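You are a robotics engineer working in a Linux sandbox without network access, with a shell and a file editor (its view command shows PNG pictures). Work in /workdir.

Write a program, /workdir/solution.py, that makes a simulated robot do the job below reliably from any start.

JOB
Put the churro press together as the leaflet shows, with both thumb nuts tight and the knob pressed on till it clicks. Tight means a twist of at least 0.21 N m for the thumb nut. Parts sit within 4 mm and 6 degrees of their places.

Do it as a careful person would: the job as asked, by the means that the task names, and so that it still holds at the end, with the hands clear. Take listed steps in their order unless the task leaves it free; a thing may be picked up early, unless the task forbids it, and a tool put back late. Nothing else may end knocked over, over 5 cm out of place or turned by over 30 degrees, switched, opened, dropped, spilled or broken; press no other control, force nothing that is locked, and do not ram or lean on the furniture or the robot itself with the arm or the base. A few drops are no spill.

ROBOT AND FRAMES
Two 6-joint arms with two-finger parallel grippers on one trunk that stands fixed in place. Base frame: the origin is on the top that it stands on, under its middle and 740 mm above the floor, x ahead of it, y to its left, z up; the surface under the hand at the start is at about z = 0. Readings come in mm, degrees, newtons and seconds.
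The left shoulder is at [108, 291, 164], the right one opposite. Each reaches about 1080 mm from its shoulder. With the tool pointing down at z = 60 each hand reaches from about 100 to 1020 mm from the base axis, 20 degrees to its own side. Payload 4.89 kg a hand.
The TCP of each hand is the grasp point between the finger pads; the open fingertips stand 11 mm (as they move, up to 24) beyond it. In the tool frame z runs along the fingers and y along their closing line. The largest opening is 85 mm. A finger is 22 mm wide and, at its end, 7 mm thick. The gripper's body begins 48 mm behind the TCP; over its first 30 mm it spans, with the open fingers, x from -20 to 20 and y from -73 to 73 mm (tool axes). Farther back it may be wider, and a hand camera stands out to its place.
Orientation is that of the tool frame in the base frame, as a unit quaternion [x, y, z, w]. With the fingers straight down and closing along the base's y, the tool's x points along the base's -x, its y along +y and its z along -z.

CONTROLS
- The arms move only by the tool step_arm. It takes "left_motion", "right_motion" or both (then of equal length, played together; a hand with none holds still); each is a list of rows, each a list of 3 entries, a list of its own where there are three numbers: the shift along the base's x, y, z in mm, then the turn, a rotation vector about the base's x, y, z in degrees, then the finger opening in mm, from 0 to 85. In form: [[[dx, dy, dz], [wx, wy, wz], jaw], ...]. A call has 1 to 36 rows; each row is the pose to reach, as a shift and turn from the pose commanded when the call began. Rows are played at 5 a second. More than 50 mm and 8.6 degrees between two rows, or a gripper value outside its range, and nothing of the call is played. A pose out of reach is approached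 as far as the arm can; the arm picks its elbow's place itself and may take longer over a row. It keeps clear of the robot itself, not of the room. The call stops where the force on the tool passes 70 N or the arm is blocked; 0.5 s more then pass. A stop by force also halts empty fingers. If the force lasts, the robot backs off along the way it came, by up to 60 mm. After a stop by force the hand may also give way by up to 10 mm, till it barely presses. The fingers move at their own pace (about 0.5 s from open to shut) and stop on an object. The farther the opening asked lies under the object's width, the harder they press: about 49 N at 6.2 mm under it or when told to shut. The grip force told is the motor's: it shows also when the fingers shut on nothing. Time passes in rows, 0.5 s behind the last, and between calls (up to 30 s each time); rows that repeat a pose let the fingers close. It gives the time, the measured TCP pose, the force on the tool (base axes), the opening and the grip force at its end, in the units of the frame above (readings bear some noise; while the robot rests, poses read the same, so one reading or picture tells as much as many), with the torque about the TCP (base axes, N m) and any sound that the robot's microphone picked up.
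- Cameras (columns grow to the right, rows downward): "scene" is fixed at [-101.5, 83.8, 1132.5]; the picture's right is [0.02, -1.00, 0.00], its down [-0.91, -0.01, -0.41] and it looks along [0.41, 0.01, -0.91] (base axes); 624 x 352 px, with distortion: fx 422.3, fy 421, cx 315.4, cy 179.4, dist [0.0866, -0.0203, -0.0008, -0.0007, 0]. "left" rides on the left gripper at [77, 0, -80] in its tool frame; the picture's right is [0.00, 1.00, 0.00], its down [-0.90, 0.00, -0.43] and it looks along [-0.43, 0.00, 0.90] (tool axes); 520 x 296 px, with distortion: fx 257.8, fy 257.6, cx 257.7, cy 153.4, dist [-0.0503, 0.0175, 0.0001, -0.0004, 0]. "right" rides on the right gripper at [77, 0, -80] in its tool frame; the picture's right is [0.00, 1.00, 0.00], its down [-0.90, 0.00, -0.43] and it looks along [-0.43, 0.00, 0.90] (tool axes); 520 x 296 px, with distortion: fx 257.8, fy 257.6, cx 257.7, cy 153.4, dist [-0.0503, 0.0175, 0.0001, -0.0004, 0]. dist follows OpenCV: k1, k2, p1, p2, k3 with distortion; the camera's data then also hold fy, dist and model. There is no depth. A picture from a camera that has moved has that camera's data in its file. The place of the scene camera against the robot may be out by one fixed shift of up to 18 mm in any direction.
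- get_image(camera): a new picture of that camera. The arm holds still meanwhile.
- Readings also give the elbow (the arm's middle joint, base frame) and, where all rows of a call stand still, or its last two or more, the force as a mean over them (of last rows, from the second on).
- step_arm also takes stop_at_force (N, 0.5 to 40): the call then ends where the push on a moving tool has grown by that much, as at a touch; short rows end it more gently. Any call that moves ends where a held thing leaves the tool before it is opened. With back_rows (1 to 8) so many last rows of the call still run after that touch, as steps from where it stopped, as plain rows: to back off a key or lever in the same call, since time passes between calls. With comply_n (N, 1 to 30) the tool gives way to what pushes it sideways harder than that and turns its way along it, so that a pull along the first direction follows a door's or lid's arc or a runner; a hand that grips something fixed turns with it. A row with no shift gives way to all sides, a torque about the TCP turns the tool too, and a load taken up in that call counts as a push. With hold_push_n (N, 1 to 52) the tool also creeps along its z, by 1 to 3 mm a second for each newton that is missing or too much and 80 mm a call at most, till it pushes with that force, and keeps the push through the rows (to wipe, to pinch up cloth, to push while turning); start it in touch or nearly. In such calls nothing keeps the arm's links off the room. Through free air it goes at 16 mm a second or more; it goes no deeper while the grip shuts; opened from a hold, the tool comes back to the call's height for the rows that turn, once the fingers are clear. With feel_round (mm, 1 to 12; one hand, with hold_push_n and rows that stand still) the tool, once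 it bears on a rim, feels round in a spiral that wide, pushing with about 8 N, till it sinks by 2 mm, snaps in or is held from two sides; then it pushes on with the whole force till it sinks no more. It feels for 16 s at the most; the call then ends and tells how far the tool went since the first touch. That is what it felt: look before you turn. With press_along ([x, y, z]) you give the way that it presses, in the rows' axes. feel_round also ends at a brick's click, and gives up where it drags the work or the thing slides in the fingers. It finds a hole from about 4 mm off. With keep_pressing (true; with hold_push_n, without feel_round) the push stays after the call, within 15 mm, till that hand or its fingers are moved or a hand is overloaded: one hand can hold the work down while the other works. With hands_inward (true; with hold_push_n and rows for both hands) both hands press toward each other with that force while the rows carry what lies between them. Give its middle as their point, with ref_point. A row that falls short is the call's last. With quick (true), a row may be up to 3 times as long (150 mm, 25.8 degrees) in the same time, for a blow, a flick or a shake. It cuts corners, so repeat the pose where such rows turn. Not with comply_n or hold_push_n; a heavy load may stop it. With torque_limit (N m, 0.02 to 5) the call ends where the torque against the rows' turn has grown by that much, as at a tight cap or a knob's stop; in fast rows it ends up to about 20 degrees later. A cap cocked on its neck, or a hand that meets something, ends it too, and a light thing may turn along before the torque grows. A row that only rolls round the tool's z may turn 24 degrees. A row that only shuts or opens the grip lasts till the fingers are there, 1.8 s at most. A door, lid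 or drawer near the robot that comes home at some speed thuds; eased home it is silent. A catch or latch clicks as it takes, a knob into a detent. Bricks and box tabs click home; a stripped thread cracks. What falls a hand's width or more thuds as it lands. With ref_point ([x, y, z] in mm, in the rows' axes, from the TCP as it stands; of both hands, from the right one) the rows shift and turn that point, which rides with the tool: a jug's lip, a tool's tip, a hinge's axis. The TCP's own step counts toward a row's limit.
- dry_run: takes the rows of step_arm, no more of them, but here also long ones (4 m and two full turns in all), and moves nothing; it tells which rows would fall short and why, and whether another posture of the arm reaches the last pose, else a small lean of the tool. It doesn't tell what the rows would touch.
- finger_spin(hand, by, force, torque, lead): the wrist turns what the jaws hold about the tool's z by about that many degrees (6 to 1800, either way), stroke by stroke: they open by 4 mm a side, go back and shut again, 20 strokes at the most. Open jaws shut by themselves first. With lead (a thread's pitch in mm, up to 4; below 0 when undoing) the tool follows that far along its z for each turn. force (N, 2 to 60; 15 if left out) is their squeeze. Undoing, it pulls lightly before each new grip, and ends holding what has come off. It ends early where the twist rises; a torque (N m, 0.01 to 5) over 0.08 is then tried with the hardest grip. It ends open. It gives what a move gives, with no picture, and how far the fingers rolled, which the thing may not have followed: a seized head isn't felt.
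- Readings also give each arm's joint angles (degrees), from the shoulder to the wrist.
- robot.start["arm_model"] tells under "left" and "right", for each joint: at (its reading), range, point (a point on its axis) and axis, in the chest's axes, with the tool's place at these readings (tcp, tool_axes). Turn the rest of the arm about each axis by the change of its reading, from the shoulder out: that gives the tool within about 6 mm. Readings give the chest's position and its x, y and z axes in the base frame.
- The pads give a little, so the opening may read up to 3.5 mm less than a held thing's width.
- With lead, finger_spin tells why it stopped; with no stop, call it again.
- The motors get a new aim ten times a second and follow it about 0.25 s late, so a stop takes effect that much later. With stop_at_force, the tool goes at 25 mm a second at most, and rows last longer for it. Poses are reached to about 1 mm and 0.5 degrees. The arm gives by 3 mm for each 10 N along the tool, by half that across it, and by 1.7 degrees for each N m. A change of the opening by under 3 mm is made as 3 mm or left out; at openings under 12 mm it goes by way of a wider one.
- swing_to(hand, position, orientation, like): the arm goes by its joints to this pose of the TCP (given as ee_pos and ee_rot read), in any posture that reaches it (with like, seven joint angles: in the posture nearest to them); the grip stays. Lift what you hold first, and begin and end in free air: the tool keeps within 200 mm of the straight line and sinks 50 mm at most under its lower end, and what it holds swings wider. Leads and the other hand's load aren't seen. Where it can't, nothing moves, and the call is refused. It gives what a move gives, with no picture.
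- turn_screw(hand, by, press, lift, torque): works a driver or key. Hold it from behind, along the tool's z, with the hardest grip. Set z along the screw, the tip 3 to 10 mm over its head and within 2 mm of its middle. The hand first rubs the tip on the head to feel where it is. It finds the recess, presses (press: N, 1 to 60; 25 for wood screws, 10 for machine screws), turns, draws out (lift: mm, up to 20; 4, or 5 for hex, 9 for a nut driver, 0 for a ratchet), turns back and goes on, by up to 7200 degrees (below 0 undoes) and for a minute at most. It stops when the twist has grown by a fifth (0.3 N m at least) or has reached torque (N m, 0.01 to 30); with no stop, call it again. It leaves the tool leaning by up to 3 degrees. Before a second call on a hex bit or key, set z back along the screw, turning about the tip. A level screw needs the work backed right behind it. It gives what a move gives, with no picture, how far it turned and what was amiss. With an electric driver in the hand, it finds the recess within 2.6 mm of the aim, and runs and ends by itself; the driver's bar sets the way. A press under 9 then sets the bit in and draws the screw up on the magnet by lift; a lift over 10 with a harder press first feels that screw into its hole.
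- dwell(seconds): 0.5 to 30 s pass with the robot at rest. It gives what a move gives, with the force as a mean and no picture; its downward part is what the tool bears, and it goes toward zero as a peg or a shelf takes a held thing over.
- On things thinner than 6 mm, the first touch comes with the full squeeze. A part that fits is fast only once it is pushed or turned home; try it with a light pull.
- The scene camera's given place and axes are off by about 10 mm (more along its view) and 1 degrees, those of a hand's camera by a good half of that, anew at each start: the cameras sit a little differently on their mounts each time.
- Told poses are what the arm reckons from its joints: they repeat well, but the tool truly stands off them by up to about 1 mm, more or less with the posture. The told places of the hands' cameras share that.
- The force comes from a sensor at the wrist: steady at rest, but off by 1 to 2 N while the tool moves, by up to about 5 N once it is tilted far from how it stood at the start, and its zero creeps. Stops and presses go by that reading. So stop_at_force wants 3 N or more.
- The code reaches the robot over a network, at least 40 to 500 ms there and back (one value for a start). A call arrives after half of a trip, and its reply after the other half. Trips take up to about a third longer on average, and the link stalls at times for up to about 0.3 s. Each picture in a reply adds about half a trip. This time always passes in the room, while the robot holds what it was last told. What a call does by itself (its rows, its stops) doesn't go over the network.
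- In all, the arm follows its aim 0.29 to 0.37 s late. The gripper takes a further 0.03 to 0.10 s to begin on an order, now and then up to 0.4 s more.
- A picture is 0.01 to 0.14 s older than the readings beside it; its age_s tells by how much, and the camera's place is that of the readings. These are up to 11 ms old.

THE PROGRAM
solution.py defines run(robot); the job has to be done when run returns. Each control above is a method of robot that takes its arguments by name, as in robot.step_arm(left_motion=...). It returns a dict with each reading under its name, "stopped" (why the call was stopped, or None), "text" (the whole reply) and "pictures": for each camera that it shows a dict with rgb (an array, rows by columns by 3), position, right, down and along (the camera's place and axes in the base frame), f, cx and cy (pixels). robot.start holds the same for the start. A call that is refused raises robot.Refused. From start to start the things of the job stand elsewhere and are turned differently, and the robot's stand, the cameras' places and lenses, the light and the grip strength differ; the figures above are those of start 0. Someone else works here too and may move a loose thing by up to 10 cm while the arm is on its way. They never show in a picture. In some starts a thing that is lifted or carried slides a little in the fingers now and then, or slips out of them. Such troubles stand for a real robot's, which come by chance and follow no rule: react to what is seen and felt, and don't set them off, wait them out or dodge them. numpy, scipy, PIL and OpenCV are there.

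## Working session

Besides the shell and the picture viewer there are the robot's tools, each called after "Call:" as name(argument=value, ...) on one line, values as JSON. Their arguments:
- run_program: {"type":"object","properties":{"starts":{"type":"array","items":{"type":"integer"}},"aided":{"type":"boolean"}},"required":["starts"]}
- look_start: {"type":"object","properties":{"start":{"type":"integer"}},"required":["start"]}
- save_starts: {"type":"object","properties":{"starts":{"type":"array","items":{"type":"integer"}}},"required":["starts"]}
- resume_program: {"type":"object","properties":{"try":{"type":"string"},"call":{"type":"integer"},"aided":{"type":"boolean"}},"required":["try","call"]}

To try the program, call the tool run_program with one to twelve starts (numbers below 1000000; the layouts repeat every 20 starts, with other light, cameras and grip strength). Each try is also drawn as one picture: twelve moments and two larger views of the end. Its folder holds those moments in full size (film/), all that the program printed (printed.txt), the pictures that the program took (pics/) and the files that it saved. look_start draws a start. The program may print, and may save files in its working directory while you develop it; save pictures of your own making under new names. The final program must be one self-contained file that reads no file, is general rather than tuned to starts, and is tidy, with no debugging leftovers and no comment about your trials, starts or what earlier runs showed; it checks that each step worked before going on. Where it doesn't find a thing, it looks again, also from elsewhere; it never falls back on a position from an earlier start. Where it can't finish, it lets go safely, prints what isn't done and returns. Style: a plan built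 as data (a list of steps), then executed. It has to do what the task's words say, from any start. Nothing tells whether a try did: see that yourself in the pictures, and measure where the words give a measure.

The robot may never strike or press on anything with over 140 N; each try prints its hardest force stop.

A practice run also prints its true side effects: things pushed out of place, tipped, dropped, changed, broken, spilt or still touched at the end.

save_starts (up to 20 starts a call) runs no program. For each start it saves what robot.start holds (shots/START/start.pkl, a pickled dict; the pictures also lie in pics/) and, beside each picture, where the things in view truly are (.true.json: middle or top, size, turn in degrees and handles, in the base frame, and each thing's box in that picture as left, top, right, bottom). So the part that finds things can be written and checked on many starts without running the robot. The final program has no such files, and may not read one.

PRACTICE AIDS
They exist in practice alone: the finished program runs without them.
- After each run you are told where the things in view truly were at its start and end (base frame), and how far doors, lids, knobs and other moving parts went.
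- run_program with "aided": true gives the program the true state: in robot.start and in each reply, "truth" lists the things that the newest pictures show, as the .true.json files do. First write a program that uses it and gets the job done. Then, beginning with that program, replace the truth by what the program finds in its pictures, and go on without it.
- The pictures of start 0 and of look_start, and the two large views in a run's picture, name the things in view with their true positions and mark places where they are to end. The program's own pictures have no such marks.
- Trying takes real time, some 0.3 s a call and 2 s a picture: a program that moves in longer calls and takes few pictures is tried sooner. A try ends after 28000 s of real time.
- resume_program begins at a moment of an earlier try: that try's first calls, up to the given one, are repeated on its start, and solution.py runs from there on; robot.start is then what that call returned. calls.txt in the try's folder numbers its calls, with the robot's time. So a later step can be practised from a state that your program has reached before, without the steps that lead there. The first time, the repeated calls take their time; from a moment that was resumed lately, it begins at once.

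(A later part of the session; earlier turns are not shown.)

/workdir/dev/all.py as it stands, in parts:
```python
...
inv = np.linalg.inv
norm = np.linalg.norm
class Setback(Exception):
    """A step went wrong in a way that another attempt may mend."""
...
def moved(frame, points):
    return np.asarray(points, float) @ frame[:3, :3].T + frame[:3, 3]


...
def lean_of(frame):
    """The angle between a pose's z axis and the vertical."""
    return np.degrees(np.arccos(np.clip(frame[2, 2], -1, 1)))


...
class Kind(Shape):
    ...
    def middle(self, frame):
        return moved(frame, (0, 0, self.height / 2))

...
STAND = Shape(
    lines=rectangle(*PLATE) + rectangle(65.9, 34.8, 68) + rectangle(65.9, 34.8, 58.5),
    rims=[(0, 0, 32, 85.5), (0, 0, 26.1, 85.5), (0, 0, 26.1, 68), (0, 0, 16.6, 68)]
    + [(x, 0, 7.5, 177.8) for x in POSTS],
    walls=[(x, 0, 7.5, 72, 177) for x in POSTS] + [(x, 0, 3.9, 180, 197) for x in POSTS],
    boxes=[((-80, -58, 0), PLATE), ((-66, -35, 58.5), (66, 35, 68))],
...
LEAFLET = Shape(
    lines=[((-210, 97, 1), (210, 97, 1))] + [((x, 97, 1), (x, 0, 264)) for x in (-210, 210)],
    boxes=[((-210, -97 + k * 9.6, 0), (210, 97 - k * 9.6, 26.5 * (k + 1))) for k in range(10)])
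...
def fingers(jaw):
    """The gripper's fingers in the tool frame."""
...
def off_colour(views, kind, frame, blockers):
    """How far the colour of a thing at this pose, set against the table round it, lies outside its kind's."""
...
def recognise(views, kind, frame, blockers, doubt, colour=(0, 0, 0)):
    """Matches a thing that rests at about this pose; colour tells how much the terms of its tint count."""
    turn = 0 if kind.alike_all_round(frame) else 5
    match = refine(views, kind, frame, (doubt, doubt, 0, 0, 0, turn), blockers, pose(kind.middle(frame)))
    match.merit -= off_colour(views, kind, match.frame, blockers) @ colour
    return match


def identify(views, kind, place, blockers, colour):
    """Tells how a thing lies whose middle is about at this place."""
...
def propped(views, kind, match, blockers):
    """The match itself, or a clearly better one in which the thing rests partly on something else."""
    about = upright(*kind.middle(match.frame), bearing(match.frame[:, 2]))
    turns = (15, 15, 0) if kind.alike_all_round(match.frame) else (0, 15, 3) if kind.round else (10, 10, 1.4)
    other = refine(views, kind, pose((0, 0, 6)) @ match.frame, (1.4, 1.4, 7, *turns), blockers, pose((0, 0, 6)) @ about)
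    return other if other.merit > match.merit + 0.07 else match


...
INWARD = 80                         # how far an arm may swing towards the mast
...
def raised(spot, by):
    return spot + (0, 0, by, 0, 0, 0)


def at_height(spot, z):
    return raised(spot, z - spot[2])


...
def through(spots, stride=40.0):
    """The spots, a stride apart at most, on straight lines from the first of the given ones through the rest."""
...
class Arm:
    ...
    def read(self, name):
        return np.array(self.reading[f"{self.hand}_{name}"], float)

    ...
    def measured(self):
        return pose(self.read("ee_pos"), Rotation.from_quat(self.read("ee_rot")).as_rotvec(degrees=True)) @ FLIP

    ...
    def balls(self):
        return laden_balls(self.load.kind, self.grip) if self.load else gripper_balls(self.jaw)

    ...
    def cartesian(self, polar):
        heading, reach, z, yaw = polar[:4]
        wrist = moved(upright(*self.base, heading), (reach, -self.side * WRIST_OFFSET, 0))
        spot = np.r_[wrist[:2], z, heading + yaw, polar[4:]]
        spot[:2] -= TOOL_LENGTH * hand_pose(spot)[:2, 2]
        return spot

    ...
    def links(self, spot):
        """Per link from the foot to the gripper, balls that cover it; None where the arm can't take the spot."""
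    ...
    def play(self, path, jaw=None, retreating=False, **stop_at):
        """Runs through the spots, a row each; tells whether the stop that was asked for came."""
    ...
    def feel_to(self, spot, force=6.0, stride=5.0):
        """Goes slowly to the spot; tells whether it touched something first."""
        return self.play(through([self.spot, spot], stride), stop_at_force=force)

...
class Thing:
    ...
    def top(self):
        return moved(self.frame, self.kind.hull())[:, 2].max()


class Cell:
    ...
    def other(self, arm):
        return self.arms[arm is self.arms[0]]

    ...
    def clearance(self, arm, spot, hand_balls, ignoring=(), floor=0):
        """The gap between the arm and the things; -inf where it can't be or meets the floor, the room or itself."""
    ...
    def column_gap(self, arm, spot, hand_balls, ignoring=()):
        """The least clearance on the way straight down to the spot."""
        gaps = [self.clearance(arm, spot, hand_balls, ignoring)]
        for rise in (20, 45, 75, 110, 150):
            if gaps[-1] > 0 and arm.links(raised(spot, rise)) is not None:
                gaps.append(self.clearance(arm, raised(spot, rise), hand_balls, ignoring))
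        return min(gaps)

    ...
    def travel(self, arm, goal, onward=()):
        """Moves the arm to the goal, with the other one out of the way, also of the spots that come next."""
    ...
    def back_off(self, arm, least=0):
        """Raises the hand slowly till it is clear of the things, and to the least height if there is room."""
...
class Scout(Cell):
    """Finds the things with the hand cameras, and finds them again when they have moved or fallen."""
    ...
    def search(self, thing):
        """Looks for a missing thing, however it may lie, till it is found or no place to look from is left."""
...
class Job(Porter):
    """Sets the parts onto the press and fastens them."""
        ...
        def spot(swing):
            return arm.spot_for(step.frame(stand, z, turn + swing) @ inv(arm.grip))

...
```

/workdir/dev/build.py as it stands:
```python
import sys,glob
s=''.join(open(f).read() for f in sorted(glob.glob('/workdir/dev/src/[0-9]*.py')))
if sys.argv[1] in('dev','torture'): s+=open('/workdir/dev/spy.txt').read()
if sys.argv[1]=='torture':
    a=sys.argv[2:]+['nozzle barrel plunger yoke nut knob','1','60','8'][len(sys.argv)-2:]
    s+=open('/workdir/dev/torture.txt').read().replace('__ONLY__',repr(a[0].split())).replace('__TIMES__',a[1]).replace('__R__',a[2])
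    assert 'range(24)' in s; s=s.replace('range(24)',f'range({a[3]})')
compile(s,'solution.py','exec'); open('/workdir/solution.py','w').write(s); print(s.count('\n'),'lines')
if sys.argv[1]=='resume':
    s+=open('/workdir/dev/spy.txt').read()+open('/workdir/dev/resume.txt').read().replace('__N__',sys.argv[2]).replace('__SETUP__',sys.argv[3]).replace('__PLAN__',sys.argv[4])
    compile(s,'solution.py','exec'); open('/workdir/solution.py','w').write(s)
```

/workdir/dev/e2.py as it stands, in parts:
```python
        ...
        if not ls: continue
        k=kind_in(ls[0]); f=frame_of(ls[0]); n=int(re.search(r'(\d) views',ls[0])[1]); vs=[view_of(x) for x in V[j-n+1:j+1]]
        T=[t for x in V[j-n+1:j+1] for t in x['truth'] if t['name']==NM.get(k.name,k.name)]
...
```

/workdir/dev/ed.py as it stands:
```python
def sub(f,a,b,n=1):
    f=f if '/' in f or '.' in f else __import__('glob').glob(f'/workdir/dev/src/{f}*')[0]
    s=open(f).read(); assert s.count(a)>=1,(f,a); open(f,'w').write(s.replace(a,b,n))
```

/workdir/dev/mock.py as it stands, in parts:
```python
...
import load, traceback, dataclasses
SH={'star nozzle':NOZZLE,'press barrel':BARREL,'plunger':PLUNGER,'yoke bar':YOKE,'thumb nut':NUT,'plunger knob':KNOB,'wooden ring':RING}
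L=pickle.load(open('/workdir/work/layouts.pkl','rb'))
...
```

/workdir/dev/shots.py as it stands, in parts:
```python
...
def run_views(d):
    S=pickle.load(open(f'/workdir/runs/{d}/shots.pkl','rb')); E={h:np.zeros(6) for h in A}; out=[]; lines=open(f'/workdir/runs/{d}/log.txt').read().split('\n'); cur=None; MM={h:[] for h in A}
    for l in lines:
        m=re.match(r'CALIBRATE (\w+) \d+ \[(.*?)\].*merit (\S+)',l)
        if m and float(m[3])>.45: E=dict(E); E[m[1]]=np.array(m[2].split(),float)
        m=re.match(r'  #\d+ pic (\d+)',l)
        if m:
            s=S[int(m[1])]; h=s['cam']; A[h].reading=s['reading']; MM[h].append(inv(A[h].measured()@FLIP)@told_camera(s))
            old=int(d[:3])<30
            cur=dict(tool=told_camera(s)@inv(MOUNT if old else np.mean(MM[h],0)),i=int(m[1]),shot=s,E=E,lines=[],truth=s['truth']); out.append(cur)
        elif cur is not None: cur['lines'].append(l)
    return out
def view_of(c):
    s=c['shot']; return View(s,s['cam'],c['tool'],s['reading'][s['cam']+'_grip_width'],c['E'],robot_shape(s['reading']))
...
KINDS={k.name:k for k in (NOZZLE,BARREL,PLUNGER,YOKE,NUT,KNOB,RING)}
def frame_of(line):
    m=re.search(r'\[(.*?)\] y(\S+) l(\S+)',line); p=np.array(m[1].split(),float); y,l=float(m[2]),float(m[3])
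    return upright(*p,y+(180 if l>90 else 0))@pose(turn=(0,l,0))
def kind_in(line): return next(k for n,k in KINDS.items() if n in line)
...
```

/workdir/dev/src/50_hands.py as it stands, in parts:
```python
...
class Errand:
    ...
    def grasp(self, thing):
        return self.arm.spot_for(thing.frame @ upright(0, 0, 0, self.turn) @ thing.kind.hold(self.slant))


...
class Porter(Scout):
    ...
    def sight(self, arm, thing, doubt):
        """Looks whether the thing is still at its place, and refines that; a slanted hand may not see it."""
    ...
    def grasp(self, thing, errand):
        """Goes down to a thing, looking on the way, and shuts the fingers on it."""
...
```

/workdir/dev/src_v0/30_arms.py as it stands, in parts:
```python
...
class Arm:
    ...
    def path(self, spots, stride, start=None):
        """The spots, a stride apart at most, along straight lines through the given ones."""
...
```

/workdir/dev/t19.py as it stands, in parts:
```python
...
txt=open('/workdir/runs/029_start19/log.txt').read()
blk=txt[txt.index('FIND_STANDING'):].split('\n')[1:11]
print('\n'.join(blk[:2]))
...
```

```bash
cd /workdir/runs; grep -n -A25 Traceback 032_start43/log.txt | grep -v "\^\|~" | tail -12 | cut -c1-200; echo; awk '/DROP plunger/{f=1} f' 032_start42/log.txt | grep -v " pic " | cut -c1-190 | head -34
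```

```text
635-    self.advance(step, thing)
637-  File "solution.py", line 1746, in advance
638-    self.take_stock(step, thing)
640-  File "solution.py", line 1739, in take_stock
641-    self.search(each)
643-  File "solution.py", line 1167, in search
644-    for batch in map(list, self.lookouts(near)):
646-  File "solution.py", line 1103, in lookouts
647-    views += self.look_from(arm, [arm.cartesian(self.drawn_back(arm, *place, yaw)) for yaw in yaws])
649-  File "solution.py", line 1039, in drawn_back
650-    elbow = arm.links(arm.cartesian(np.r_[heading, reach, 440, 0, 0, 0]))[3]
652-TypeError: 'NoneType' object is not subscriptable

Setback: DROP plunger off 15 z 360 -> [([17.0, -5.0, 262.0], 11)]
Setback: dropped
PUT_DOWN [199.6  39.8   0. ] y-50.5 l0.0
  #222 556.0 l n11  [199.6, 39.1, 359.4] F [0.7, 0.0, 0.8] T [0.01, 0.1, -0.02] w 10.5 44.1  
  #223 564.1 l n36 {'stop_at_force': 6.0} [200.0, 39.1, 182.9] F [0.0, -0.5, 1.1] T [0.06, -0.02, 0.01] w 10.1 43.6 stopped in row 36 (left hand): the force on the tool changed by as muc 
Setback: the left hand touched something on its way down
PUT_DOWN [199.6  39.8   0. ] y9.5 l0.0
  #224 566.7 l n9  [199.8, 39.2, 183.0] F [0.5, -0.1, 1.0] T [0.0, 0.06, 0.01] w 10.1 43.5  
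  #225 567.7 l n3 {'stop_at_force': 6.0} [199.9, 39.1, 182.9] F [0.2, -0.7, 1.1] T [0.09, 0.04, 0.01] w 10.1 43.7 stopped in row 2 (left hand): the force on the tool changed by as much 
Setback: the left hand touched something on its way down
PUT_DOWN [199.6  39.8   0. ] y-110.5 l0.0
  #226 571.9 l n17  [199.1, 39.5, 182.5] F [0.4, -0.3, 0.3] T [0.04, 0.01, -0.01] w 10.1 43.9  
  #227 573.0 l n3 {'stop_at_force': 6.0} [199.4, 39.2, 182.4] F [-0.1, -0.9, 1.2] T [0.07, -0.03, 0.0] w 10.1 43.3 stopped in row 2 (left hand): the force on the tool changed by as much 
Setback: the left hand touched something on its way down
PUT_DOWN [199.6  39.8   0. ] y69.5 l0.0
  #228 578.7 l n24  [199.6, 39.3, 182.2] F [-0.1, -0.3, 0.5] T [0.03, 0.01, 0.0] w 10.1 44.1  
  #229 579.8 l n3 {'stop_at_force': 6.0} [199.8, 39.4, 182.1] F [0.1, -0.1, 0.8] T [-0.02, 0.0, 0.0] w 10.1 43.9 stopped in row 2 (left hand): the force on the tool changed by as much 
Setback: the left hand touched something on its way down
PUT_DOWN [199.6  39.8   0. ] y-170.5 l0.0
  #230 587.0 l n32  [199.3, 39.6, 181.7] F [0.3, -0.7, 0.5] T [0.07, 0.03, -0.01] w 10.1 43.5  
  #231 588.1 l n3 {'stop_at_force': 6.0} [199.3, 39.4, 181.7] F [0.1, -1.1, 1.3] T [0.07, -0.02, -0.02] w 10.1 43.8 stopped in row 2 (left hand): the force on the tool changed by as much 
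Setback: the left hand touched something on its way down
PUT_DOWN [159.6  39.8   0. ] y-55.4 l0.0
  #232 592.1 l n16  [159.3, 39.4, 181.7] F [1.0, -0.5, 0.6] T [0.12, 0.12, -0.02] w 10.1 44.3  
  #233 593.2 l n3 {'stop_at_force': 6.0} [159.5, 39.1, 181.6] F [0.5, -0.7, 1.3] T [0.07, 0.09, 0.0] w 10.1 43.4 stopped in row 3 (left hand): the force on the tool changed by as much 
Setback: the left hand touched something on its way down
PUT_DOWN [159.6  39.8   0. ] y4.6 l0.0
  #234 595.8 l n9  [159.4, 39.2, 181.5] F [0.4, -0.3, 0.5] T [0.03, 0.03, -0.01] w 10.1 43.6  
  #235 596.9 l n3 {'stop_at_force': 6.0} [159.5, 39.1, 181.5] F [0.0, -0.1, 1.4] T [-0.01, -0.04, -0.02] w 10.1 43.4 stopped in row 3 (left hand): the force on the tool changed by as much 
Setback: the left hand touched something on its way down
PUT_DOWN [159.6  39.8   0. ] y-115.4 l0.0
  #236 601.2 l n17  [159.5, 39.4, 181.5] F [0.1, -0.6, 0.8] T [0.06, 0.0, -0.01] w 10.1 43.9  
  #237 602.2 l n3 {'stop_at_force': 6.0} [159.5, 39.3, 181.5] F [0.1, -0.8, 0.8] T [0.08, 0.01, -0.02] w 10.1 43.4 stopped in row 2 (left hand): the force on the tool changed by as much 
Setback: the left hand touched something on its way down
```

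```bash
cd /workdir/runs; awk '/DROP nozzle/{f=1} f' 032_start40/log.txt | grep -v " pic \|   rec " | grep "INSPECT\|n26\|Setback" | cut -c1-150 | head -20; echo; awk '/DROP barrel/{f=1} f' 032_start41/log.txt | grep  "PLAN\|SHOVE\|FIND_L\|Setback\|PUT_D" | cut -c1-150 | head -40
```

```text
Setback: DROP nozzle off 0 z 224 -> [([7.0, 2.0, 80.0], 40)]
Setback: dropped
INSPECT nozzle [256.9  49.7  66.4] y90.1 l0.0 fixed False err [-0.1 -7.3 -2.1] tilt 40 yaw -170.0 
  #71 197.7 r n26 {'stop_at_force': 6.0} [259.8, 50.0, 117.8] F [0.4, -0.3, 0.7] T [0.03, 0.05, 0.07] w 0.0 25.3 stopped in row 15 (right hand): the f
  #74 203.3 r n26 {'stop_at_force': 6.0} [253.6, 58.5, 123.5] F [-0.2, -1.0, 2.3] T [0.12, 0.1, 0.08] w 0.0 26.1 stopped in row 11 (right hand): the f
  #77 210.7 r n26 {'stop_at_force': 6.0} [264.6, 41.7, 110.1] F [0.3, 0.3, 0.5] T [-0.03, 0.08, 0.05] w 0.0 25.6 stopped in row 19 (right hand): the f
  #80 217.5 r n26 {'stop_at_force': 6.0} [254.5, 46.5, 115.7] F [0.1, 0.5, 0.9] T [-0.04, 0.02, 0.03] w 0.0 25.7 stopped in row 16 (right hand): the f
  #83 223.4 r n26 {'stop_at_force': 6.0} [264.2, 53.6, 120.1] F [0.0, -0.6, 2.4] T [0.02, 0.05, 0.05] w 0.0 26.0 stopped in row 13 (right hand): the f
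  #86 229.8 r n26 {'stop_at_force': 6.0} [259.9, 49.9, 117.7] F [0.4, 0.2, 1.2] T [-0.03, 0.04, 0.02] w 0.0 25.6 stopped in row 15 (right hand): the f
Setback: the nozzle does not lie flat in the cup
INSPECT nozzle [259.9  49.8  63.9] y90.1 l0.0 fixed False err [-0.1 -8.2 -2.6] tilt 34 yaw -180.0 
  #105 277.8 r n26 {'stop_at_force': 6.0} [259.2, 50.2, 118.3] F [0.9, 0.4, 0.7] T [-0.02, 0.12, 0.03] w 0.0 23.5 stopped in row 15 (right hand): the 
  #108 283.3 r n26 {'stop_at_force': 6.0} [254.0, 58.8, 123.2] F [0.3, 0.4, 0.9] T [-0.04, 0.05, 0.04] w 0.0 23.8 stopped in row 10 (right hand): the 
  #111 290.6 r n26 {'stop_at_force': 6.0} [264.4, 42.1, 110.0] F [0.4, 0.4, 1.7] T [-0.06, 0.11, 0.06] w 0.0 23.3 stopped in row 19 (right hand): the 
  #114 297.3 r n26 {'stop_at_force': 6.0} [254.2, 46.7, 116.4] F [0.1, -0.5, 1.2] T [0.07, 0.02, 0.02] w 0.0 23.5 stopped in row 16 (right hand): the 
  #117 303.2 r n26 {'stop_at_force': 6.0} [263.9, 53.9, 120.7] F [-0.1, -0.2, 1.3] T [0.04, 0.05, 0.03] w 0.0 23.7 stopped in row 12 (right hand): the
  #120 309.6 r n26 {'stop_at_force': 6.0} [259.1, 50.0, 117.8] F [-1.0, -2.8, 9.5] T [0.05, 0.2, 0.04] w 0.0 23.8 stopped in row 15 (right hand): the 
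Setback: the nozzle does not lie flat in the cup
INSPECT nozzle [260.4  50.5  66.4] y90.1 l0.0 fixed False err [ 0.4 -7.5 -0.1] tilt 35 yaw -179.0 
  #139 357.5 r n26 {'stop_at_force': 6.0} [260.0, 49.9, 118.0] F [-0.6, -1.1, 5.1] T [0.01, 0.14, 0.07] w 0.0 25.7 stopped in row 15 (right hand): the

Setback: DROP barrel off 49 z 307 -> [([332.0, -24.0, 25.0], 90)]
Setback: dropped
FIND_LYING barrel 3 views [319.8 165.5  37.9] y90.2 l95.7 err [  -2.  -648.3    6.9] tilt 90 yaw 102.0 [27s]
PLAN barrel none 
PLAN barrel none 
PLAN barrel none 
PLAN barrel none 
PLAN barrel none 
PLAN barrel none 
SHOVE barrel True [4s]
FIND_LYING barrel 3 views [318.  131.9  30. ] y90.0 l89.0 err [  -4.  -582.1    4.9] tilt 90 yaw 102.0 [26s]
PLAN barrel none 
PLAN barrel none 
PLAN barrel none 
PLAN barrel none 
PLAN barrel none 
PLAN barrel none 
SHOVE barrel True [14s]
FIND_LYING barrel 3 views [388.6  79.9  46.2] y-85.9 l100.9 err [  63.9 -635.1   10.8] tilt 90 yaw 102.0 [25s]
PLAN barrel none 
PLAN barrel none 
PLAN barrel none 
PLAN barrel none 
PLAN barrel none 
PLAN barrel none 
SHOVE barrel True [21s]
FIND_LYING barrel 3 views [396.9 129.2  28.2] y89.9 l85.3 err [  75.9 -585.     6.3] tilt 90 yaw 102.0 [27s]
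PLAN barrel none 
PLAN barrel none 
PLAN barrel none 
PLAN barrel none 
PLAN barrel none 
PLAN barrel none 
SHOVE barrel True [9s]
FIND_LYING barrel 3 views [320.4 165.9  37.2] y90.2 l95.3 err [  -1.4 -647.8    6.6] tilt 90 yaw 102.0 [26s]
PLAN barrel none 
PLAN barrel none 
PLAN barrel none 
PLAN barrel none 
PLAN barrel none 
```

```bash
cd /workdir/runs; awk '/DROP plunger/{f=1} f' 032_start43/log.txt | grep -v " pic " | cut -c1-150 | grep -v "PLAN plunger none" | head -40; grep "idn" 032_start41/log.txt | head -5; grep -h "idn\|^FIND_LYING" 03[12]_*/log.txt 02[7-9]_*/log.txt | grep -B1 "FIND_LYING.*err" | grep -v "^--" | paste - - | sed 's/\[[^]]*\] y[-0-9.]* //; s/FIND_LYING.*err/err/; s/yaw.*//' | awk '{$1="";print}' | sort -k6 | awk '{m=$0; sub(/.*merit /,"",m); if (m+0<0.56) print}' | cut -c1-100
```

```text
Setback: DROP plunger off 49 z 360 -> [([-4.0, 210.0, 13.0], 96)]
Setback: dropped
LOSE plunger [ 328.7 -139.9  303.1]
  #349 1118.4 r n20  [355.6, -72.8, 414.1] F [1.6, 0.6, 0.7] T [-0.06, 0.22, -0.05] w 0.0 26.4  
  #351 1123.2 r n16  [289.4, -180.0, 414.4] F [1.0, 0.1, -0.3] T [-0.03, 0.15, 0.0] w 0.0 26.4  
  #353 1128.0 r n15  [412.2, -207.4, 415.1] F [0.3, 0.7, 0.4] T [-0.07, 0.05, 0.0] w 0.0 26.9  
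   rec plunger [ 358.4 -151.7  179.6] y90.0 l0.0 merit 0.17 n274
   rec plunger [ 359.8 -149.4   79.6] y90.0 l0.0 merit -0.07 n124
LOSE plunger [ 360.1 -150.2  162.1]
  #355 1135.6 r n28  [320.9, -54.8, 300.9] F [1.5, 0.3, 0.1] T [-0.02, 0.2, -0.03] w 0.0 27.1  
  #357 1140.0 r n13  [264.8, -190.0, 300.3] F [1.1, 0.6, 0.1] T [-0.05, 0.18, 0.0] w 0.0 26.2  
  #359 1144.3 r n13  [400.6, -246.4, 300.3] F [1.0, -0.1, 0.3] T [0.02, 0.14, -0.01] w 0.0 26.5  
   rec wooden ring [279.8  18.8   0. ] y0.0 l0.0 merit 0.77 n155
   rec yoke [ 260.7 -552.     0. ] y100.9 l0.0 merit 0.69 n2
   rec thumb nut [451.1 -33.9   0. ] y0.0 l0.0 merit 0.70 n80
   rec thumb nut [ 445.7 -363.8    0. ] y0.0 l0.0 merit 0.45 n38
   rec knob [ 213.  -264.1    0. ] y0.0 l0.0 merit 0.83 n87
  #361 1181.2 r n26  [121.1, -83.4, 183.4] F [1.6, 0.8, 0.0] T [-0.1, 0.23, -0.04] w 0.0 26.3  
  #363 1188.8 r n29  [219.9, -190.2, 183.7] F [0.9, 0.5, 0.1] T [-0.03, 0.13, 0.01] w 0.0 26.8  
  #365 1192.1 r n7  [223.9, -131.1, 183.5] F [1.6, 0.5, 0.1] T [-0.01, 0.22, 0.0] w 0.0 27.1  
   idn plunger 3 views [ 230.8 -141.6   22.6] y8.4 l96.0 merit 0.71 n392
FIND_LYING plunger 3 views [ 230.8 -141.6   23. ] y8.4 l96.0 err [-0.4  0.4  0.3] tilt 96 yaw -79.0 [240s]
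PLAN plunger left turn 180 slant -65 goal [ 200.1 -110.2    0. ] y-61.1 l0.0 park 16 
  #367 1207.4 r n16  [-38.3, -218.3, 500.4] F [1.2, 0.5, 0.2] T [-0.05, 0.17, -0.01] w 0.0 26.4  
  #368 1209.1 l n2  [30.5, 197.2, 360.6] F [1.0, -1.1, 0.4] T [0.13, 0.11, -0.02] w 34.4 0.1  
  #369 1212.1 r n8  [133.1, -207.9, 500.5] F [0.9, 0.4, -0.2] T [-0.06, 0.14, -0.01] w 0.0 26.2  
  #370 1217.0 l n19  [154.4, -153.4, 235.7] F [1.4, -0.9, 0.2] T [0.07, 0.14, 0.08] w 34.4 0.0  
   rec plunger [ 229.3 -143.    23. ] y7.3 l96.0 merit 0.59 n72
SIGHT plunger err [-2.1  0.5  0.3] tilt 96 yaw -79.0 
  #372 1219.0 l n1  [153.1, -152.9, 236.0] F [1.0, -1.1, 1.1] T [0.09, 0.15, 0.1] w 34.4 0.3  
  #373 1226.4 l n32 {'stop_at_force': 6.0} [152.7, -153.6, 78.3] F [0.6, -0.9, 1.1] T [0.08, 0.11, 0.09] w 34.4 0.1  
   rec plunger [ 228.8 -142.4   23. ] y8.1 l96.0 merit 0.76 n167
SIGHT plunger err [-2.5  0.   0.3] tilt 96 yaw -79.0 
  #375 1228.3 l n1  [152.7, -153.5, 78.3] F [0.3, -1.2, 1.5] T [0.11, 0.09, 0.12] w 34.4 0.1  
  #376 1231.3 l n10 {'stop_at_force': 6.0} [152.8, -153.3, 28.3] F [1.1, -0.9, 1.1] T [0.06, 0.17, 0.08] w 34.4 0.0  
   rec plunger [ 223.8 -143.2   23. ] y8.0 l96.0 merit 0.80 n127
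SIGHT plunger err [-7.5 -0.6  0.3] tilt 96 yaw -79.0 
  #378 1233.2 l n1  [147.8, -154.2, 28.6] F [1.5, -1.7, 1.0] T [0.16, 0.2, 0.14] w 34.4 0.1  
LOSE plunger [ 142.5 -154.6   14.3]
  #379 1235.0 l n2  [147.4, -154.4, 28.4] F [0.9, -1.6, 1.4] T [0.15, 0.19, 0.13] w 10.0 33.0  
   idn nozzle 3 views [426.7 292.5   0. ] y0.0 l0.0 merit 0.75 n304
   idn barrel 2 views [319.1 165.5  25.4] y-89.8 l90.0 merit 0.29 n243
   idn barrel 2 views [319.7 131.7  25.4] y89.9 l90.0 merit 0.34 n191
   idn barrel 1 views [390.4  81.   25.4] y95.0 l90.0 merit 0.37 n61
   idn barrel 3 views [398.3 128.7  25.4] y90.8 l90.0 merit 0.27 n291
 [-0. -0.7 0.1] tilt 45
 [-0.1 0.6 -0.6] tilt 90
 [-0.2 0. 0.1] tilt 45
 [-0.2 0.6 -0.7] tilt 180
 [-0.3 -0.6 0.1] tilt 45
 [-0.3 -1.1 0.1] tilt 45
 [-0.7 -0.3 0.1] tilt 45
 [-0.8 -0.7 -0.5] tilt 0
 [-0.9 1.6 -0.6] tilt 90
 [-1.1 -0.3 -0.7] tilt 180
 [-1.4 -0.2 -0.1] tilt 90
 [-1.5 0.2 -0.6] tilt 90
 [-1.6 -0.2 -0.1] tilt 90
 [-189.1 -86.9 3.3] tilt 90
 [-210.6 -83.9 6.7] tilt 90
 [-213.3 -16.2 10.7] tilt 90
 [-214.3 -16. 12.2] tilt 90
 [-214.5 -83.7 6.6] tilt 90
 [-215. -16.1 11.1] tilt 90
 [0.3 0.7 0.1] tilt 45
 [308.8 265.5 2.3] tilt 90
 [ 0.2 0.6 -0.5] tilt 0
 [ 0.2 0.7 -0.5] tilt 0
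 [ 27.8 199.3 -0.7] tilt 0
 [1.2 0.1 0. ] tilt 0
 barrel 3 views l90.0 merit 0.27 n287 err [ 75.2 -584.9 6. ] tilt 90
 barrel 3 views l90.0 merit 0.27 n291 err [ 75.9 -585. 6.3] tilt 90
 barrel 2 views l90.0 merit 0.29 n243 err [ -2. -648.3 6.9] tilt 90
 barrel 2 views l90.0 merit 0.34 n183 err [ -0.9 -582.2 3.8] tilt 90
 barrel 2 views l90.0 merit 0.34 n191 err [ -4. -582.1 4.9] tilt 90
 barrel 2 views l90.0 merit 0.34 n234 err [ -1.4 -647.8 6.6] tilt 90
 barrel 3 views l90.0 merit 0.34 n384 err [0.7 2.3 5.2] tilt 90
 barrel 1 views l90.0 merit 0.35 n61 err [ 63.3 -634.8 10.7] tilt 90
 barrel 2 views l90.0 merit 0.36 n193 err [ -0.7 -581.9 3.1] tilt 90
 barrel 2 views l90.0 merit 0.36 n196 err [ -2.4 -582.1 4.1] tilt 90
 barrel 1 views l90.0 merit 0.37 n61 err [ 63.9 -635.1 10.8] tilt 90
 yoke 3 views l0.0 merit 0.43 n492 err [ 0.3 -0.4 0.3] tilt 0
 knob 3 views l78.0 merit 0.44 n217 err [-1.2 0.1 -1. ] tilt 99
 knob 3 views l78.0 merit 0.48 n238 err [-1.8 -3.1 -1. ] tilt 99
 knob 3 views l78.0 merit 0.49 n239 err [-1.2 -2.9 -1. ] tilt 99
 knob 3 views l78.0 merit 0.51 n239 err [-1.2 -3. -1. ] tilt 99
 nozzle 3 views l45.0 merit 0.52 n266 err [-1.6 0.9 0.1] tilt 45
 barrel 3 views l90.0 merit 0.52 n451 err [-0.8 -0.9 -0.6] tilt 90
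 plunger 3 views l96.0 merit 0.54 n248 err [ 1.7 -0.2 -10. ] tilt 88
 nozzle 3 views l45.0 merit 0.55 n297 err [-0.6 1.1 0.1] tilt 45
 nozzle 3 views l180.0 merit 0.55 n323 err [-0.5 0.7 -0.4] tilt 170
 barrel 3 views l90.0 merit 0.55 n452 err [-0.8 -1.1 -0.6] tilt 90
 [ 0.4 -0.8 0.1] tilt 45
 [ 5.9 -11.8 -35.7] tilt 68
 [ 0.6 -2.2 0.4] tilt 90
 [ 0.7 1.5 -0.6] tilt 90
 [ 1.5 -1.8 -0.6] tilt 90
 [ 2.1 -0.2 -0.6] tilt 90
 thumb nut 3 views l90.0 merit 0.26 n159 err [ 103.4 -102.8 1.1] tilt 90
 thumb nut 1 views l90.0 merit 0.26 n60 err [-322.7 -66.8 8. ] tilt 0
 thumb nut 2 views l90.0 merit 0.31 n103 err [-204.1 -105.9 10.1] tilt 0
 thumb nut 1 views l90.0 merit 0.38 n61 err [-319.5 -66.2 10.5] tilt 0
 thumb nut 2 views l90.0 merit 0.38 n94 err [-300.4 -68.6 6.9] tilt 0
 thumb nut 3 views l90.0 merit 0.41 n237 err [ 1. -0.8 -0.1] tilt 90
 thumb nut 3 views l90.0 merit 0.42 n234 err [-0.7 0.6 -0.1] tilt 90
 thumb nut 3 views l90.0 merit 0.46 n243 err [ 1.1 -0.9 -0.1] tilt 90
 thumb nut 2 views l180.0 merit 0.47 n111 err [ -76. -106. -2.2] tilt 90
 thumb nut 1 views l180.0 merit 0.55 n56 err [ 29.2 200.3 -0.7] tilt 0
 [ 0.3 -0.8 -0. ] tilt 180
 [ 0.1 -0.9 1. ] tilt 90
```

```bash
cd /workdir/dev; cat > e4.py <<'EOF'
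from shots import *
import os
NM={'nozzle': 'star nozzle', 'barrel': 'press barrel', 'yoke': 'yoke bar', 'knob': 'plunger knob'}
out=[]
for d in sorted(glob.glob('/workdir/runs/0[23]*_*')):
    run=os.path.basename(d)
    if int(run[:3])<27 or not os.path.exists(d+'/shots.pkl'): continue
    txt=open(d+'/log.txt').read()
    if '   idn ' not in txt: continue
    V=run_views(run); blk=txt[txt.index('FIND_STANDING'):].split('\n')[1:3]
    solids=[(STAND,frame_of(blk[0]))]+([(LEAFLET,frame_of(blk[1]))] if 'None' not in blk[1] else [])
    fixed=[]
    for c in V:
        for l in c['lines']:
            if l.startswith('INSPECT') and 'fixed True' in l: fixed=fixed+[(kind_in(l),frame_of(l))]
            if l.startswith('   idn'):
                k=kind_in(l); n=int(re.search(r'(\d) views',l)[1]); f=frame_of(l); cs=V[c['i']-n+1:c['i']+1]
                T=[t for x in cs for t in x['truth'] if t['name']==NM.get(k.name,k.name)]
                err=min([norm((k.middle(f)-t['centre'])[:2]) for t in T],default=999)
                out.append(dict(run=run,kind=k.name,frame=f,views=[{a:b for a,b in x.items() if a not in('lines',)} for x in cs],err=err,merit=float(re.search(r'merit (\S+)',l)[1]),solids=[(getattr(s,'name','stand' if s is STAND else 'leaflet'),g) for s,g in solids+fixed]))
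pickle.dump(out,open('/workdir/work/idn.pkl','wb')); print(len(out),sum(o['err']<15 for o in out))
EOF
python e4.py; cat > e5.py <<'EOF'
from shots import *
D=pickle.load(open('/workdir/work/idn.pkl','rb')); K=dict(KINDS,stand=STAND,leaflet=LEAFLET); R=[]
for o in D:
    if o['err']<15 and o['merit']>0.6 or o['err']>=15 and o['merit']<0.22: continue
    k=K[o['kind']]; solids=[(K[n],f) for n,f in o['solids']]; views=[view_of(c) for c in o['views']]
    m=recognise(views,k,o['frame'],solids,3,(0.1,0.3,0.3)); p=propped(views,k,m,solids)
    col=off_colour(views,k,m.frame,solids); st=moved(inv(solids[0][1]),k.middle(m.frame))[:2]
    R.append((o['err']<15,o['kind'],f"{o['run']} v{len(views)} {m.merit:.2f} -> {p.merit:.2f} n{p.count} col {col} st {st.round()}"))
for r in sorted(R): print(*r)
EOF
OMP_NUM_THREADS=1 timeout 570 python e5.py | cut -c1-110
```

```text
193 115
False barrel 029_start12 v3 0.23 -> 0.23 n391 col [0. 0. 0.] st [-12.  76.]
False barrel 029_start13 v3 0.23 -> 0.23 n260 col [0. 0. 0.] st [-92. 220.]
False barrel 029_start15 v2 0.23 -> 0.23 n210 col [0.   0.22 0.  ] st [-40.  39.]
False barrel 029_start17 v3 0.24 -> 0.24 n272 col [0. 0. 0.] st [34. 38.]
False barrel 029_start17 v3 0.24 -> 0.24 n400 col [0. 0. 0.] st [48. 40.]
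False barrel 029_start17 v3 0.30 -> 0.30 n313 col [0. 0. 0.] st [ -2. -18.]
False barrel 029_start19 v2 0.35 -> 0.35 n192 col [0. 0. 0.] st [13. 11.]
False barrel 032_start41 v1 -0.01 -> 0.42 n63 col [0.47 1.07 0.  ] st [-18. -31.]
False barrel 032_start41 v1 0.43 -> 0.43 n59 col [0. 0. 0.] st [-15. -25.]
False barrel 032_start41 v2 0.28 -> 0.47 n220 col [0.  0.3 0. ] st [-35.  40.]
False barrel 032_start41 v2 0.33 -> 0.48 n226 col [0.   0.25 0.  ] st [-34.  39.]
False barrel 032_start41 v2 0.34 -> 0.53 n199 col [0.   0.31 0.  ] st [31. 36.]
False barrel 032_start41 v2 0.35 -> 0.53 n251 col [0.  0.3 0. ] st [31. 39.]
False barrel 032_start41 v2 0.36 -> 0.51 n199 col [0.  0.3 0. ] st [31. 39.]
False barrel 032_start41 v2 0.36 -> 0.53 n243 col [0.   0.31 0.  ] st [31. 39.]
False barrel 032_start41 v3 0.26 -> 0.45 n329 col [0.   0.27 0.  ] st [ 27. -38.]
False barrel 032_start41 v3 0.27 -> 0.50 n371 col [0.  0.3 0. ] st [ 28. -38.]
False nozzle 027_start4 v3 0.73 -> 0.73 n336 col [0. 0. 0.] st [  3. 134.]
False nozzle 029_start14 v3 0.65 -> 0.65 n343 col [0. 0. 0.] st [ 148. -168.]
False plunger 029_start14 v3 0.55 -> 0.55 n345 col [0. 0. 0.] st [ 129. -141.]
False plunger 029_start14 v3 0.65 -> 0.65 n384 col [0. 0. 0.] st [-199.  200.]
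False plunger 029_start14 v3 0.69 -> 0.69 n368 col [0.43 0.   0.  ] st [-203.  204.]
False plunger 029_start17 v3 0.62 -> 0.62 n321 col [0. 0. 0.] st [ 133. -123.]
False plunger 029_start19 v3 0.24 -> 0.24 n327 col [0.   0.   0.06] st [-91.   5.]
False plunger 029_start19 v3 0.28 -> 0.28 n314 col [0.27 0.   0.05] st [-9. 57.]
False plunger 029_start19 v3 0.30 -> 0.30 n262 col [0. 0. 0.] st [-275. -272.]
False plunger 032_start44 v3 0.24 -> 0.24 n112 col [0. 0. 0.] st [-41. 325.]
False plunger 032_start44 v3 0.31 -> 0.31 n220 col [0. 0. 0.] st [  26. -192.]
False thumb nut 027_start5 v3 0.67 -> 0.67 n252 col [0. 0. 0.] st [-191.  118.]
False thumb nut 029_start16 v1 0.26 -> 0.56 n64 col [0.56 0.   0.  ] st [  4. 169.]
False thumb nut 029_start16 v1 0.32 -> 0.32 n85 col [0.72 0.   0.  ] st [ 273. -186.]
False thumb nut 029_start16 v1 0.38 -> 0.59 n61 col [1.36 0.   0.  ] st [  5. 166.]
False thumb nut 029_start16 v2 0.31 -> 0.31 n114 col [0.   0.   0.16] st [-25.  52.]
False thumb nut 029_start16 v2 0.32 -> 0.42 n106 col [0.   0.2  0.08] st [-33.  50.]
False thumb nut 029_start16 v2 0.35 -> 0.35 n105 col [0.   0.04 0.12] st [-31.  52.]
False thumb nut 029_start16 v2 0.41 -> 0.48 n91 col [0.82 0.   0.  ] st [  3. 145.]
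False thumb nut 029_start16 v2 0.69 -> 0.77 n31 col [0. 0. 0.] st [-10. 158.]
False thumb nut 029_start16 v3 0.21 -> 0.21 n242 col [0.   0.   0.03] st [-84. -43.]
False thumb nut 029_start16 v3 0.24 -> 0.24 n168 col [0. 0. 0.] st [  3. 140.]
False thumb nut 029_start16 v3 0.30 -> 0.30 n72 col [0. 0. 0.] st [-74. 104.]
False thumb nut 029_start17 v3 0.62 -> 0.62 n236 col [0. 0. 0.] st [   2. -148.]
False thumb nut 029_start17 v3 0.65 -> 0.65 n259 col [0. 0. 0.] st [150. -58.]
False thumb nut 032_start44 v2 0.28 -> 0.38 n168 col [0.74 0.   0.  ] st [-268.  -45.]
False thumb nut 032_start44 v3 0.23 -> 0.46 n184 col [0.48 0.   0.  ] st [-264. -225.]
False thumb nut 032_start44 v3 0.24 -> 0.33 n252 col [0.05 0.   0.01] st [-87. -21.]
False thumb nut 032_start44 v3 0.26 -> 0.26 n225 col [0.   0.   0.01] st [-106.  301.]
False yoke 029_start16 v3 0.78 -> 0.78 n455 col [0. 0. 0.] st [116.  95.]
True barrel 027_start1 v3 0.53 -> 0.53 n451 col [0. 0. 0.] st [127. -91.]
True barrel 027_start1 v3 0.55 -> 0.55 n452 col [0. 0. 0.] st [127. -91.]
True barrel 029_start12 v3 0.56 -> 0.56 n382 col [0. 0. 0.] st [  18. -157.]
True barrel 029_start12 v3 0.56 -> 0.56 n382 col [0.05 0.   0.  ] st [  18. -160.]
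True barrel 029_start19 v3 0.58 -> 0.58 n436 col [0. 0. 0.] st [-252.  114.]
True barrel 032_start44 v3 0.55 -> 0.55 n457 col [0. 0. 0.] st [  83. -149.]
True knob 027_start1 v3 0.43 -> 0.43 n217 col [0. 0. 0.] st [-201.   40.]
True knob 027_start1 v3 0.46 -> 0.46 n239 col [0. 0. 0.] st [-173.   49.]
True knob 027_start1 v3 0.47 -> 0.47 n239 col [0. 0. 0.] st [-177.   49.]
True knob 027_start1 v3 0.49 -> 0.49 n239 col [0. 0. 0.] st [-172.   48.]
True knob 029_start19 v3 0.52 -> 0.52 n165 col [0. 0. 0.] st [-303.   97.]
True nozzle 029_start13 v3 0.55 -> 0.71 n337 col [0. 0. 0.] st [-14. -78.]
True nozzle 029_start13 v3 0.60 -> 0.60 n317 col [0. 0. 0.] st [ 238. -104.]
True nozzle 029_start14 v3 0.50 -> 0.50 n342 col [0. 0. 0.] st [ 122. -124.]
True nozzle 029_start19 v3 0.59 -> 0.59 n305 col [0. 0. 0.] st [  54. -107.]
True nozzle 032_start45 v3 0.52 -> 0.52 n268 col [0. 0. 0.] st [ 148. -177.]
True nozzle 032_start45 v3 0.55 -> 0.55 n284 col [0. 0. 0.] st [  88. -163.]
True nozzle 032_start45 v3 0.55 -> 0.55 n297 col [0. 0. 0.] st [  20. -136.]
True plunger 027_start4 v3 0.50 -> 0.63 n302 col [0. 0. 0.] st [152.  20.]
True plunger 027_start4 v3 0.53 -> 0.66 n304 col [0. 0. 0.] st [152.  20.]
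True plunger 027_start4 v3 0.57 -> 0.57 n361 col [0. 0. 0.] st [202. -72.]
True plunger 027_start4 v3 0.60 -> 0.60 n366 col [0. 0. 0.] st [201. -72.]
True plunger 027_start4 v3 0.60 -> 0.60 n371 col [0. 0. 0.] st [202. -81.]
True plunger 029_start12 v3 0.59 -> 0.59 n314 col [0. 0. 0.] st [ 227. -152.]
True plunger 029_start16 v3 0.61 -> 0.61 n310 col [0. 0. 0.] st [-140. -167.]
True plunger 029_start19 v3 0.35 -> 0.35 n132 col [0. 0. 0.] st [  45. -163.]
True plunger 029_start19 v3 0.39 -> 0.39 n131 col [0. 0. 0.] st [  49. -162.]
True thumb nut 027_start5 v3 0.41 -> 0.41 n234 col [0. 0. 0.] st [-203.  123.]
True thumb nut 029_start17 v3 0.56 -> 0.56 n252 col [0.04 0.   0.  ] st [201. -38.]
True thumb nut 029_start17 v3 0.56 -> 0.56 n253 col [0.12 0.   0.  ] st [201. -38.]
True thumb nut 029_start17 v3 0.60 -> 0.60 n236 col [0. 0. 0.] st [   9. -142.]
True thumb nut 032_start44 v3 0.40 -> 0.55 n236 col [0. 0. 0.] st [-161. -119.]
True thumb nut 032_start44 v3 0.44 -> 0.53 n244 col [0. 0. 0.] st [-162. -120.]
True yoke 028_start11 v3 0.42 -> 0.42 n495 col [0. 0. 0.] st [-328. -151.]
```

```bash
cd /workdir/runs; awk '/#379 1235/{f=1} f' 032_start43/log.txt | grep -v " pic " | cut -c1-150 | grep -v "PLAN plunger none" | head -24; cat /tmp/mock1.txt | grep -v "^ *[0-9]* *[0-9]* [0-9] ok" | sed 's/views10.*\(DROP[^D]*\)$/\1/' | cut -c1-300; grep -c " ok " /tmp/mock1.txt
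```

```text
  #379 1235.0 l n2  [147.4, -154.4, 28.4] F [0.9, -1.6, 1.4] T [0.15, 0.19, 0.13] w 10.0 33.0  
  #380 1237.9 l n9 {'stop_at_force': 15} [147.4, -154.0, 73.9] F [0.9, -1.0, -0.2] T [0.08, 0.11, 0.07] w 10.0 32.6  
CHECK_GRIP [ 63.9  -0.3 -43.7] y0.7 l65.3 nominal -139.7 lean 96 err [-8.3 -0.7  1.3] tilt 97 yaw -79.0 
PUT_DOWN [ 200.1 -110.2    0. ] y-61.1 l0.0
Setback: the left arm has no clear way
  #382 1245.2 l n19 {'stop_at_force': 6.0} [147.6, -154.0, 28.2] F [0.7, -1.0, 2.1] T [0.15, 0.04, 0.15] w 10.0 33.1 stopped in row 18 (left hand): th
  #383 1247.1 l n2  [147.7, -153.9, 28.2] F [0.4, -1.0, 1.2] T [0.06, 0.09, 0.09] w 22.0 0.1  
LOSE plunger [ 142.9 -154.7   14.6]
  #384 1254.3 r n31  [71.0, -80.1, 300.4] F [1.5, 0.1, 0.3] T [0.0, 0.23, -0.02] w 0.0 27.2  
  #386 1265.0 r n24  [214.6, -229.9, 300.2] F [1.1, 0.6, -0.1] T [-0.07, 0.15, -0.01] w 0.0 26.3  
   rec wooden ring [279.7  19.2   0. ] y0.0 l0.0 merit 0.54 n171
   rec yoke [ 260.7 -552.     0. ] y100.8 l0.0 merit 0.00 n0
   rec thumb nut [451.5 -34.1   0. ] y0.0 l0.0 merit 0.00 n31
   rec thumb nut [ 445.2 -363.3    0. ] y0.0 l0.0 merit 0.00 n0
   rec knob [ 212.6 -263.4    0. ] y0.0 l0.0 merit 0.85 n29
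  #388 1303.2 r n33  [231.5, -192.4, 252.9] F [1.9, 1.2, 0.4] T [-0.12, 0.25, -0.03] w 0.0 26.3  
  #390 1314.4 r n8  [162.8, -209.8, 252.5] F [1.7, 0.9, 0.2] T [-0.13, 0.24, -0.04] w 0.0 26.0  
  #392 1322.6 r n14  [279.9, -227.4, 252.2] F [1.2, 0.9, 0.1] T [-0.09, 0.18, -0.01] w 0.0 26.8  
   idn plunger 3 views [ 149.5 -210.    22.6] y146.4 l96.0 merit 0.09 n271
FIND_LYING plunger 2 views None [([151.0, -154.0, 14.0], 96)] [174s]
Traceback (most recent call last):
  File "solution.py", line 1895, in run
    try: _run(spy)
         ~~~~^^^^^
56
```

```bash
cd /workdir/dev; cat > ed1.py <<'EOF'
from ed import sub
sub('40', '''        for height in np.arange(min(start[2], goal[2])''', '''        within_bounds = self.clearance(arm, start, hand_balls, self.things, -20) > 0      # if not, any way out will do
        for height in np.arange(min(start[2], goal[2])''')
sub('40', "for spot in [path[0], *path[:0:-1]]):", "for spot in [*path[:int(within_bounds)], *path[:0:-1]]):")
sub('40', '''        while spot[2] < 420 and arm.links(raised(spot, 10)) is not None and (
''', '''        while spot[2] < 420 and (arm.links(raised(spot, 10)) or not arm.links(spot)) and (
''')
sub('40', '''            elbow = arm.links(arm.cartesian(np.r_[heading, reach, 440, 0, 0, 0]))[3]
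''', '''            elbow = arm.links(arm.cartesian(np.r_[heading, reach, 440, 0, 0, 0]))[3]
''')
sub('40', '''        for reach in range(reach, 520, 20):
''', '''        heading = arm.side * max(arm.side * heading, 5 - INWARD)
        for reach in range(reach, 520, 20):
''')
sub('25', '''def propped(views, kind, match, blockers):''', '''def propped(views, kind, match, blockers, colour):''')
sub('25', '''    return other if other.merit > match.merit + 0.07 else match
''', '''    other.merit -= 0.07 + off_colour(views, kind, other.frame, blockers) @ colour
    return other if other.merit > match.merit else match
''')
sub('45', '''        kind, solids = thing.kind, self.solids()
''', '''        kind, solids, colour = thing.kind, self.solids(), (0.1, 0.3, 0.3)
''')
sub('45', "identify(close, kind, middle, solids, (0.1, 0.3, 0.3)), solids)", "identify(close, kind, middle, solids, colour), solids, colour)")
sub('45', "if match.merit > (0.38 if close else 0.55) and", "if match.merit > 0.55 - 0.057 * len(close) and match.count > 40 and")
sub('50', '''        """Goes down to a thing, looking on the way, and shuts the fingers on it."""
''', '''        """Goes down to a thing, looking on the way, and shuts the fingers on it."""
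        def centre(doubt):
            self.sight(arm, thing, doubt)
            if self.column_gap(arm, errand.grasp(thing), arm.balls(), [thing, self.stand]) < -4:
                raise Setback(f"the {kind.name} can't be taken from this side")
            arm.play(through([arm.spot, at_height(errand.grasp(thing), arm.spot[2])]))

''')
sub('50', '''        self.sight(arm, thing, 9)
''', '''        centre(9)
''')
sub('50', '''            arm.play(through([arm.spot, at_height(spot, arm.spot[2])]))
            if arm.feel_to(spot):''', '''            if arm.feel_to(spot):''')
sub('50', '''            self.sight(arm, thing, 4.5)
        arm.play(through([arm.spot, at_height(errand.grasp(thing), arm.spot[2])]))
''', '''            centre(4.5)
''')
sub('50', '''        self.travel(arm, raised(spot, 30))
''', '''        self.travel(arm, raised(spot, 30 + 2 * self.slack(arm)))
''')
sub('50', '''at_height(spot, max(arm.spot[2], spot[2] + 10))]))''', '''at_height(spot, arm.spot[2])]))''')
sub('50', '''    def check_grip(self, arm):''', '''    @staticmethod
    def slack(arm):
        """Half of how far the held thing can slide down in the fingers."""
        return (arm.load.kind.height - arm.load.kind.grip) / 2 * (lean_of(arm.grip) < 10)

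    def check_grip(self, arm):''')
sub('50', "(kind.height - kind.grip) / 2 * (lean_of(arm.grip) < 10)\n        sway", "self.slack(arm)\n        sway")
sub('50', '''            if arm.load:
                self.back_off(arm)
''', '''            if arm.load:
                self.back_off(arm)
                with suppress(Setback):
                    self.check_grip(arm)
''')
sub('60', '''        """Feels whether the nozzle lies flat in the cup, and taps it here and there till it does."""''',
'''        """Feels whether the nozzle lies flat in the cup, and strokes it inwards from all sides till it does."""''')
sub('60', '''            proud = arm.measured()[2, 3] - (top[2] - 30)
            arm.play(through([arm.spot, over], 10))
''', '''            proud = arm.measured()[2, 3] - (top[2] - 30)
            if touched and proud > 3:
                arm.feel_to(at_height(2 * top - over, top[2] - 30), force=15, stride=1.5)
            arm.play(through([arm.spot, at_height(arm.spot, top[2])], 10))
''')
sub('60', "    except (GiveUp, Setback, robot.Refused) as trouble:\n", "    except Exception as trouble:        # whatever it is, the hands have to let go safely\n")
sub('spy.txt', '''_run = run
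''', '''def _loud(name):
    inner = getattr(Job, name)

    def outer(*a, **k):
        try: return inner(*a, **k)
        except (GiveUp, Setback): raise
        except Exception: traceback.print_exc(file=sys.stdout); print('Stop CRASH'); raise
    setattr(Job, name, outer)


_loud('survey'); _loud('carry_out')
_run = run
''')
sub('resume.txt','_survey = Scout.survey','_survey = Job.survey'); sub('resume.txt','Scout.survey = _r','Job.survey = _r')
EOF
python ed1.py; awk 'length>120' src/*.py; grep -n "DROP" -B2 ../runs/032_start40/log.txt | cut -c1-100; grep -n "INSPECT" -A3 ../runs/032_start40/log.txt | head -8 | cut -c1-100; python build.py resume 0 "job.parts[0].last_seen = np.array([260., 50, 200])" "del PLAN[1:]"
```

```text
75-  #50 146.4 r n9  [259.6, 49.6, 219.1] F [0.1, 0.5, 1.2] T [-0.08, 0.02, 0.05] w 56.8 0.1  {'hear
76-  #51 149.1 r n8  [259.5, 49.5, 218.1] F [0.3, 0.1, 1.0] T [0.0, 0.06, 0.04] w 40.8 0.1  
77:Setback: DROP nozzle off 0 z 224 -> [([7.0, 2.0, 80.0], 40)]
97:INSPECT nozzle [256.9  49.7  66.4] y90.1 l0.0 fixed False err [-0.1 -7.3 -2.1] tilt 40 yaw -170.0
98-  #64 179.2 r n2  [222.7, 52.3, 191.5] F [-0.5, 1.0, 0.4] T [-0.13, -0.07, 0.01] w 62.8 0.0  
99-  #65 184.2 r n19  [259.4, 50.2, 203.9] F [-0.3, 0.8, 0.0] T [-0.12, -0.04, 0.02] w 62.8 0.0  
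100-  #66 188.1 r n15 {'stop_at_force': 6.0} [259.7, 49.8, 128.7] F [-0.3, 0.5, 0.8] T [-0.05, -0.02
--
140:INSPECT nozzle [259.9  49.8  63.9] y90.1 l0.0 fixed False err [-0.1 -8.2 -2.6] tilt 34 yaw -180.
141-  #98 258.4 r n2  [291.6, 66.1, 191.5] F [1.4, 0.2, 1.0] T [-0.02, 0.18, 0.05] w 62.8 0.1  
142-  #99 262.4 r n14  [259.4, 50.1, 254.0] F [1.0, 0.6, 0.4] T [-0.07, 0.17, 0.03] w 62.8 0.0  
1818 lines
```

```bash
cd /workdir/dev; sed -i 's/arm.balls(), \[thing, self.stand\]) < -4/arm.balls(), [thing]) < -4/' src/50_hands.py; python build.py resume 0 "job.parts[0].last_seen = np.array([260., 50, 200])" "del PLAN[1:]"
```

```text
1818 lines
```

Call:
resume_program(try="032_start40", call=98, aided=true)

```text
start 40: the program ran to its end; ended at 925 s after 278 calls; force stops 0; side effects: none; picture: runs/033_start40/film.png
truly, at the start (base frame, mm): star nozzle middle [288.0, 293.0, 12.0], turned 153.0 degrees; press barrel middle [308.0, -115.0, 50.0], turned 32.0 degrees; plunger middle [304.0, 215.0, 83.0], turned -88.0 degrees; yoke bar middle [15.0, -195.0, 6.0], turned -138.0 degrees; thumb nut middle [251.0, -255.0, 8.0], turned 95.0 degrees; thumb nut middle [377.0, 12.0, 8.0], turned -134.0 degrees; plunger knob middle [104.0, -47.0, 17.0], turned 132.0 degrees; leaflet middle [546.0, 27.0, 133.0], turned -92.0 degrees
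truly, at the end (base frame, mm): star nozzle middle [261.0, 50.0, 68.0], turned 178.0 degrees; press barrel middle [308.0, -115.0, 50.0], turned 32.0 degrees; plunger middle [304.0, 215.0, 83.0], turned -88.0 degrees; yoke bar middle [15.0, -195.0, 6.0], turned -138.0 degrees; thumb nut middle [251.0, -255.0, 8.0], turned 95.0 degrees; thumb nut middle [377.0, 12.0, 8.0], turned -134.0 degrees; plunger knob middle [104.0, -47.0, 17.0], turned 132.0 degrees; wooden ring middle [180.0, 220.0, 10.0], turned -90.0 degrees
Setback: the nozzle does not lie flat in the cup
Setback: the nozzle does not lie flat in the cup
Setback: the nozzle does not lie flat in the cup
 done 1
```

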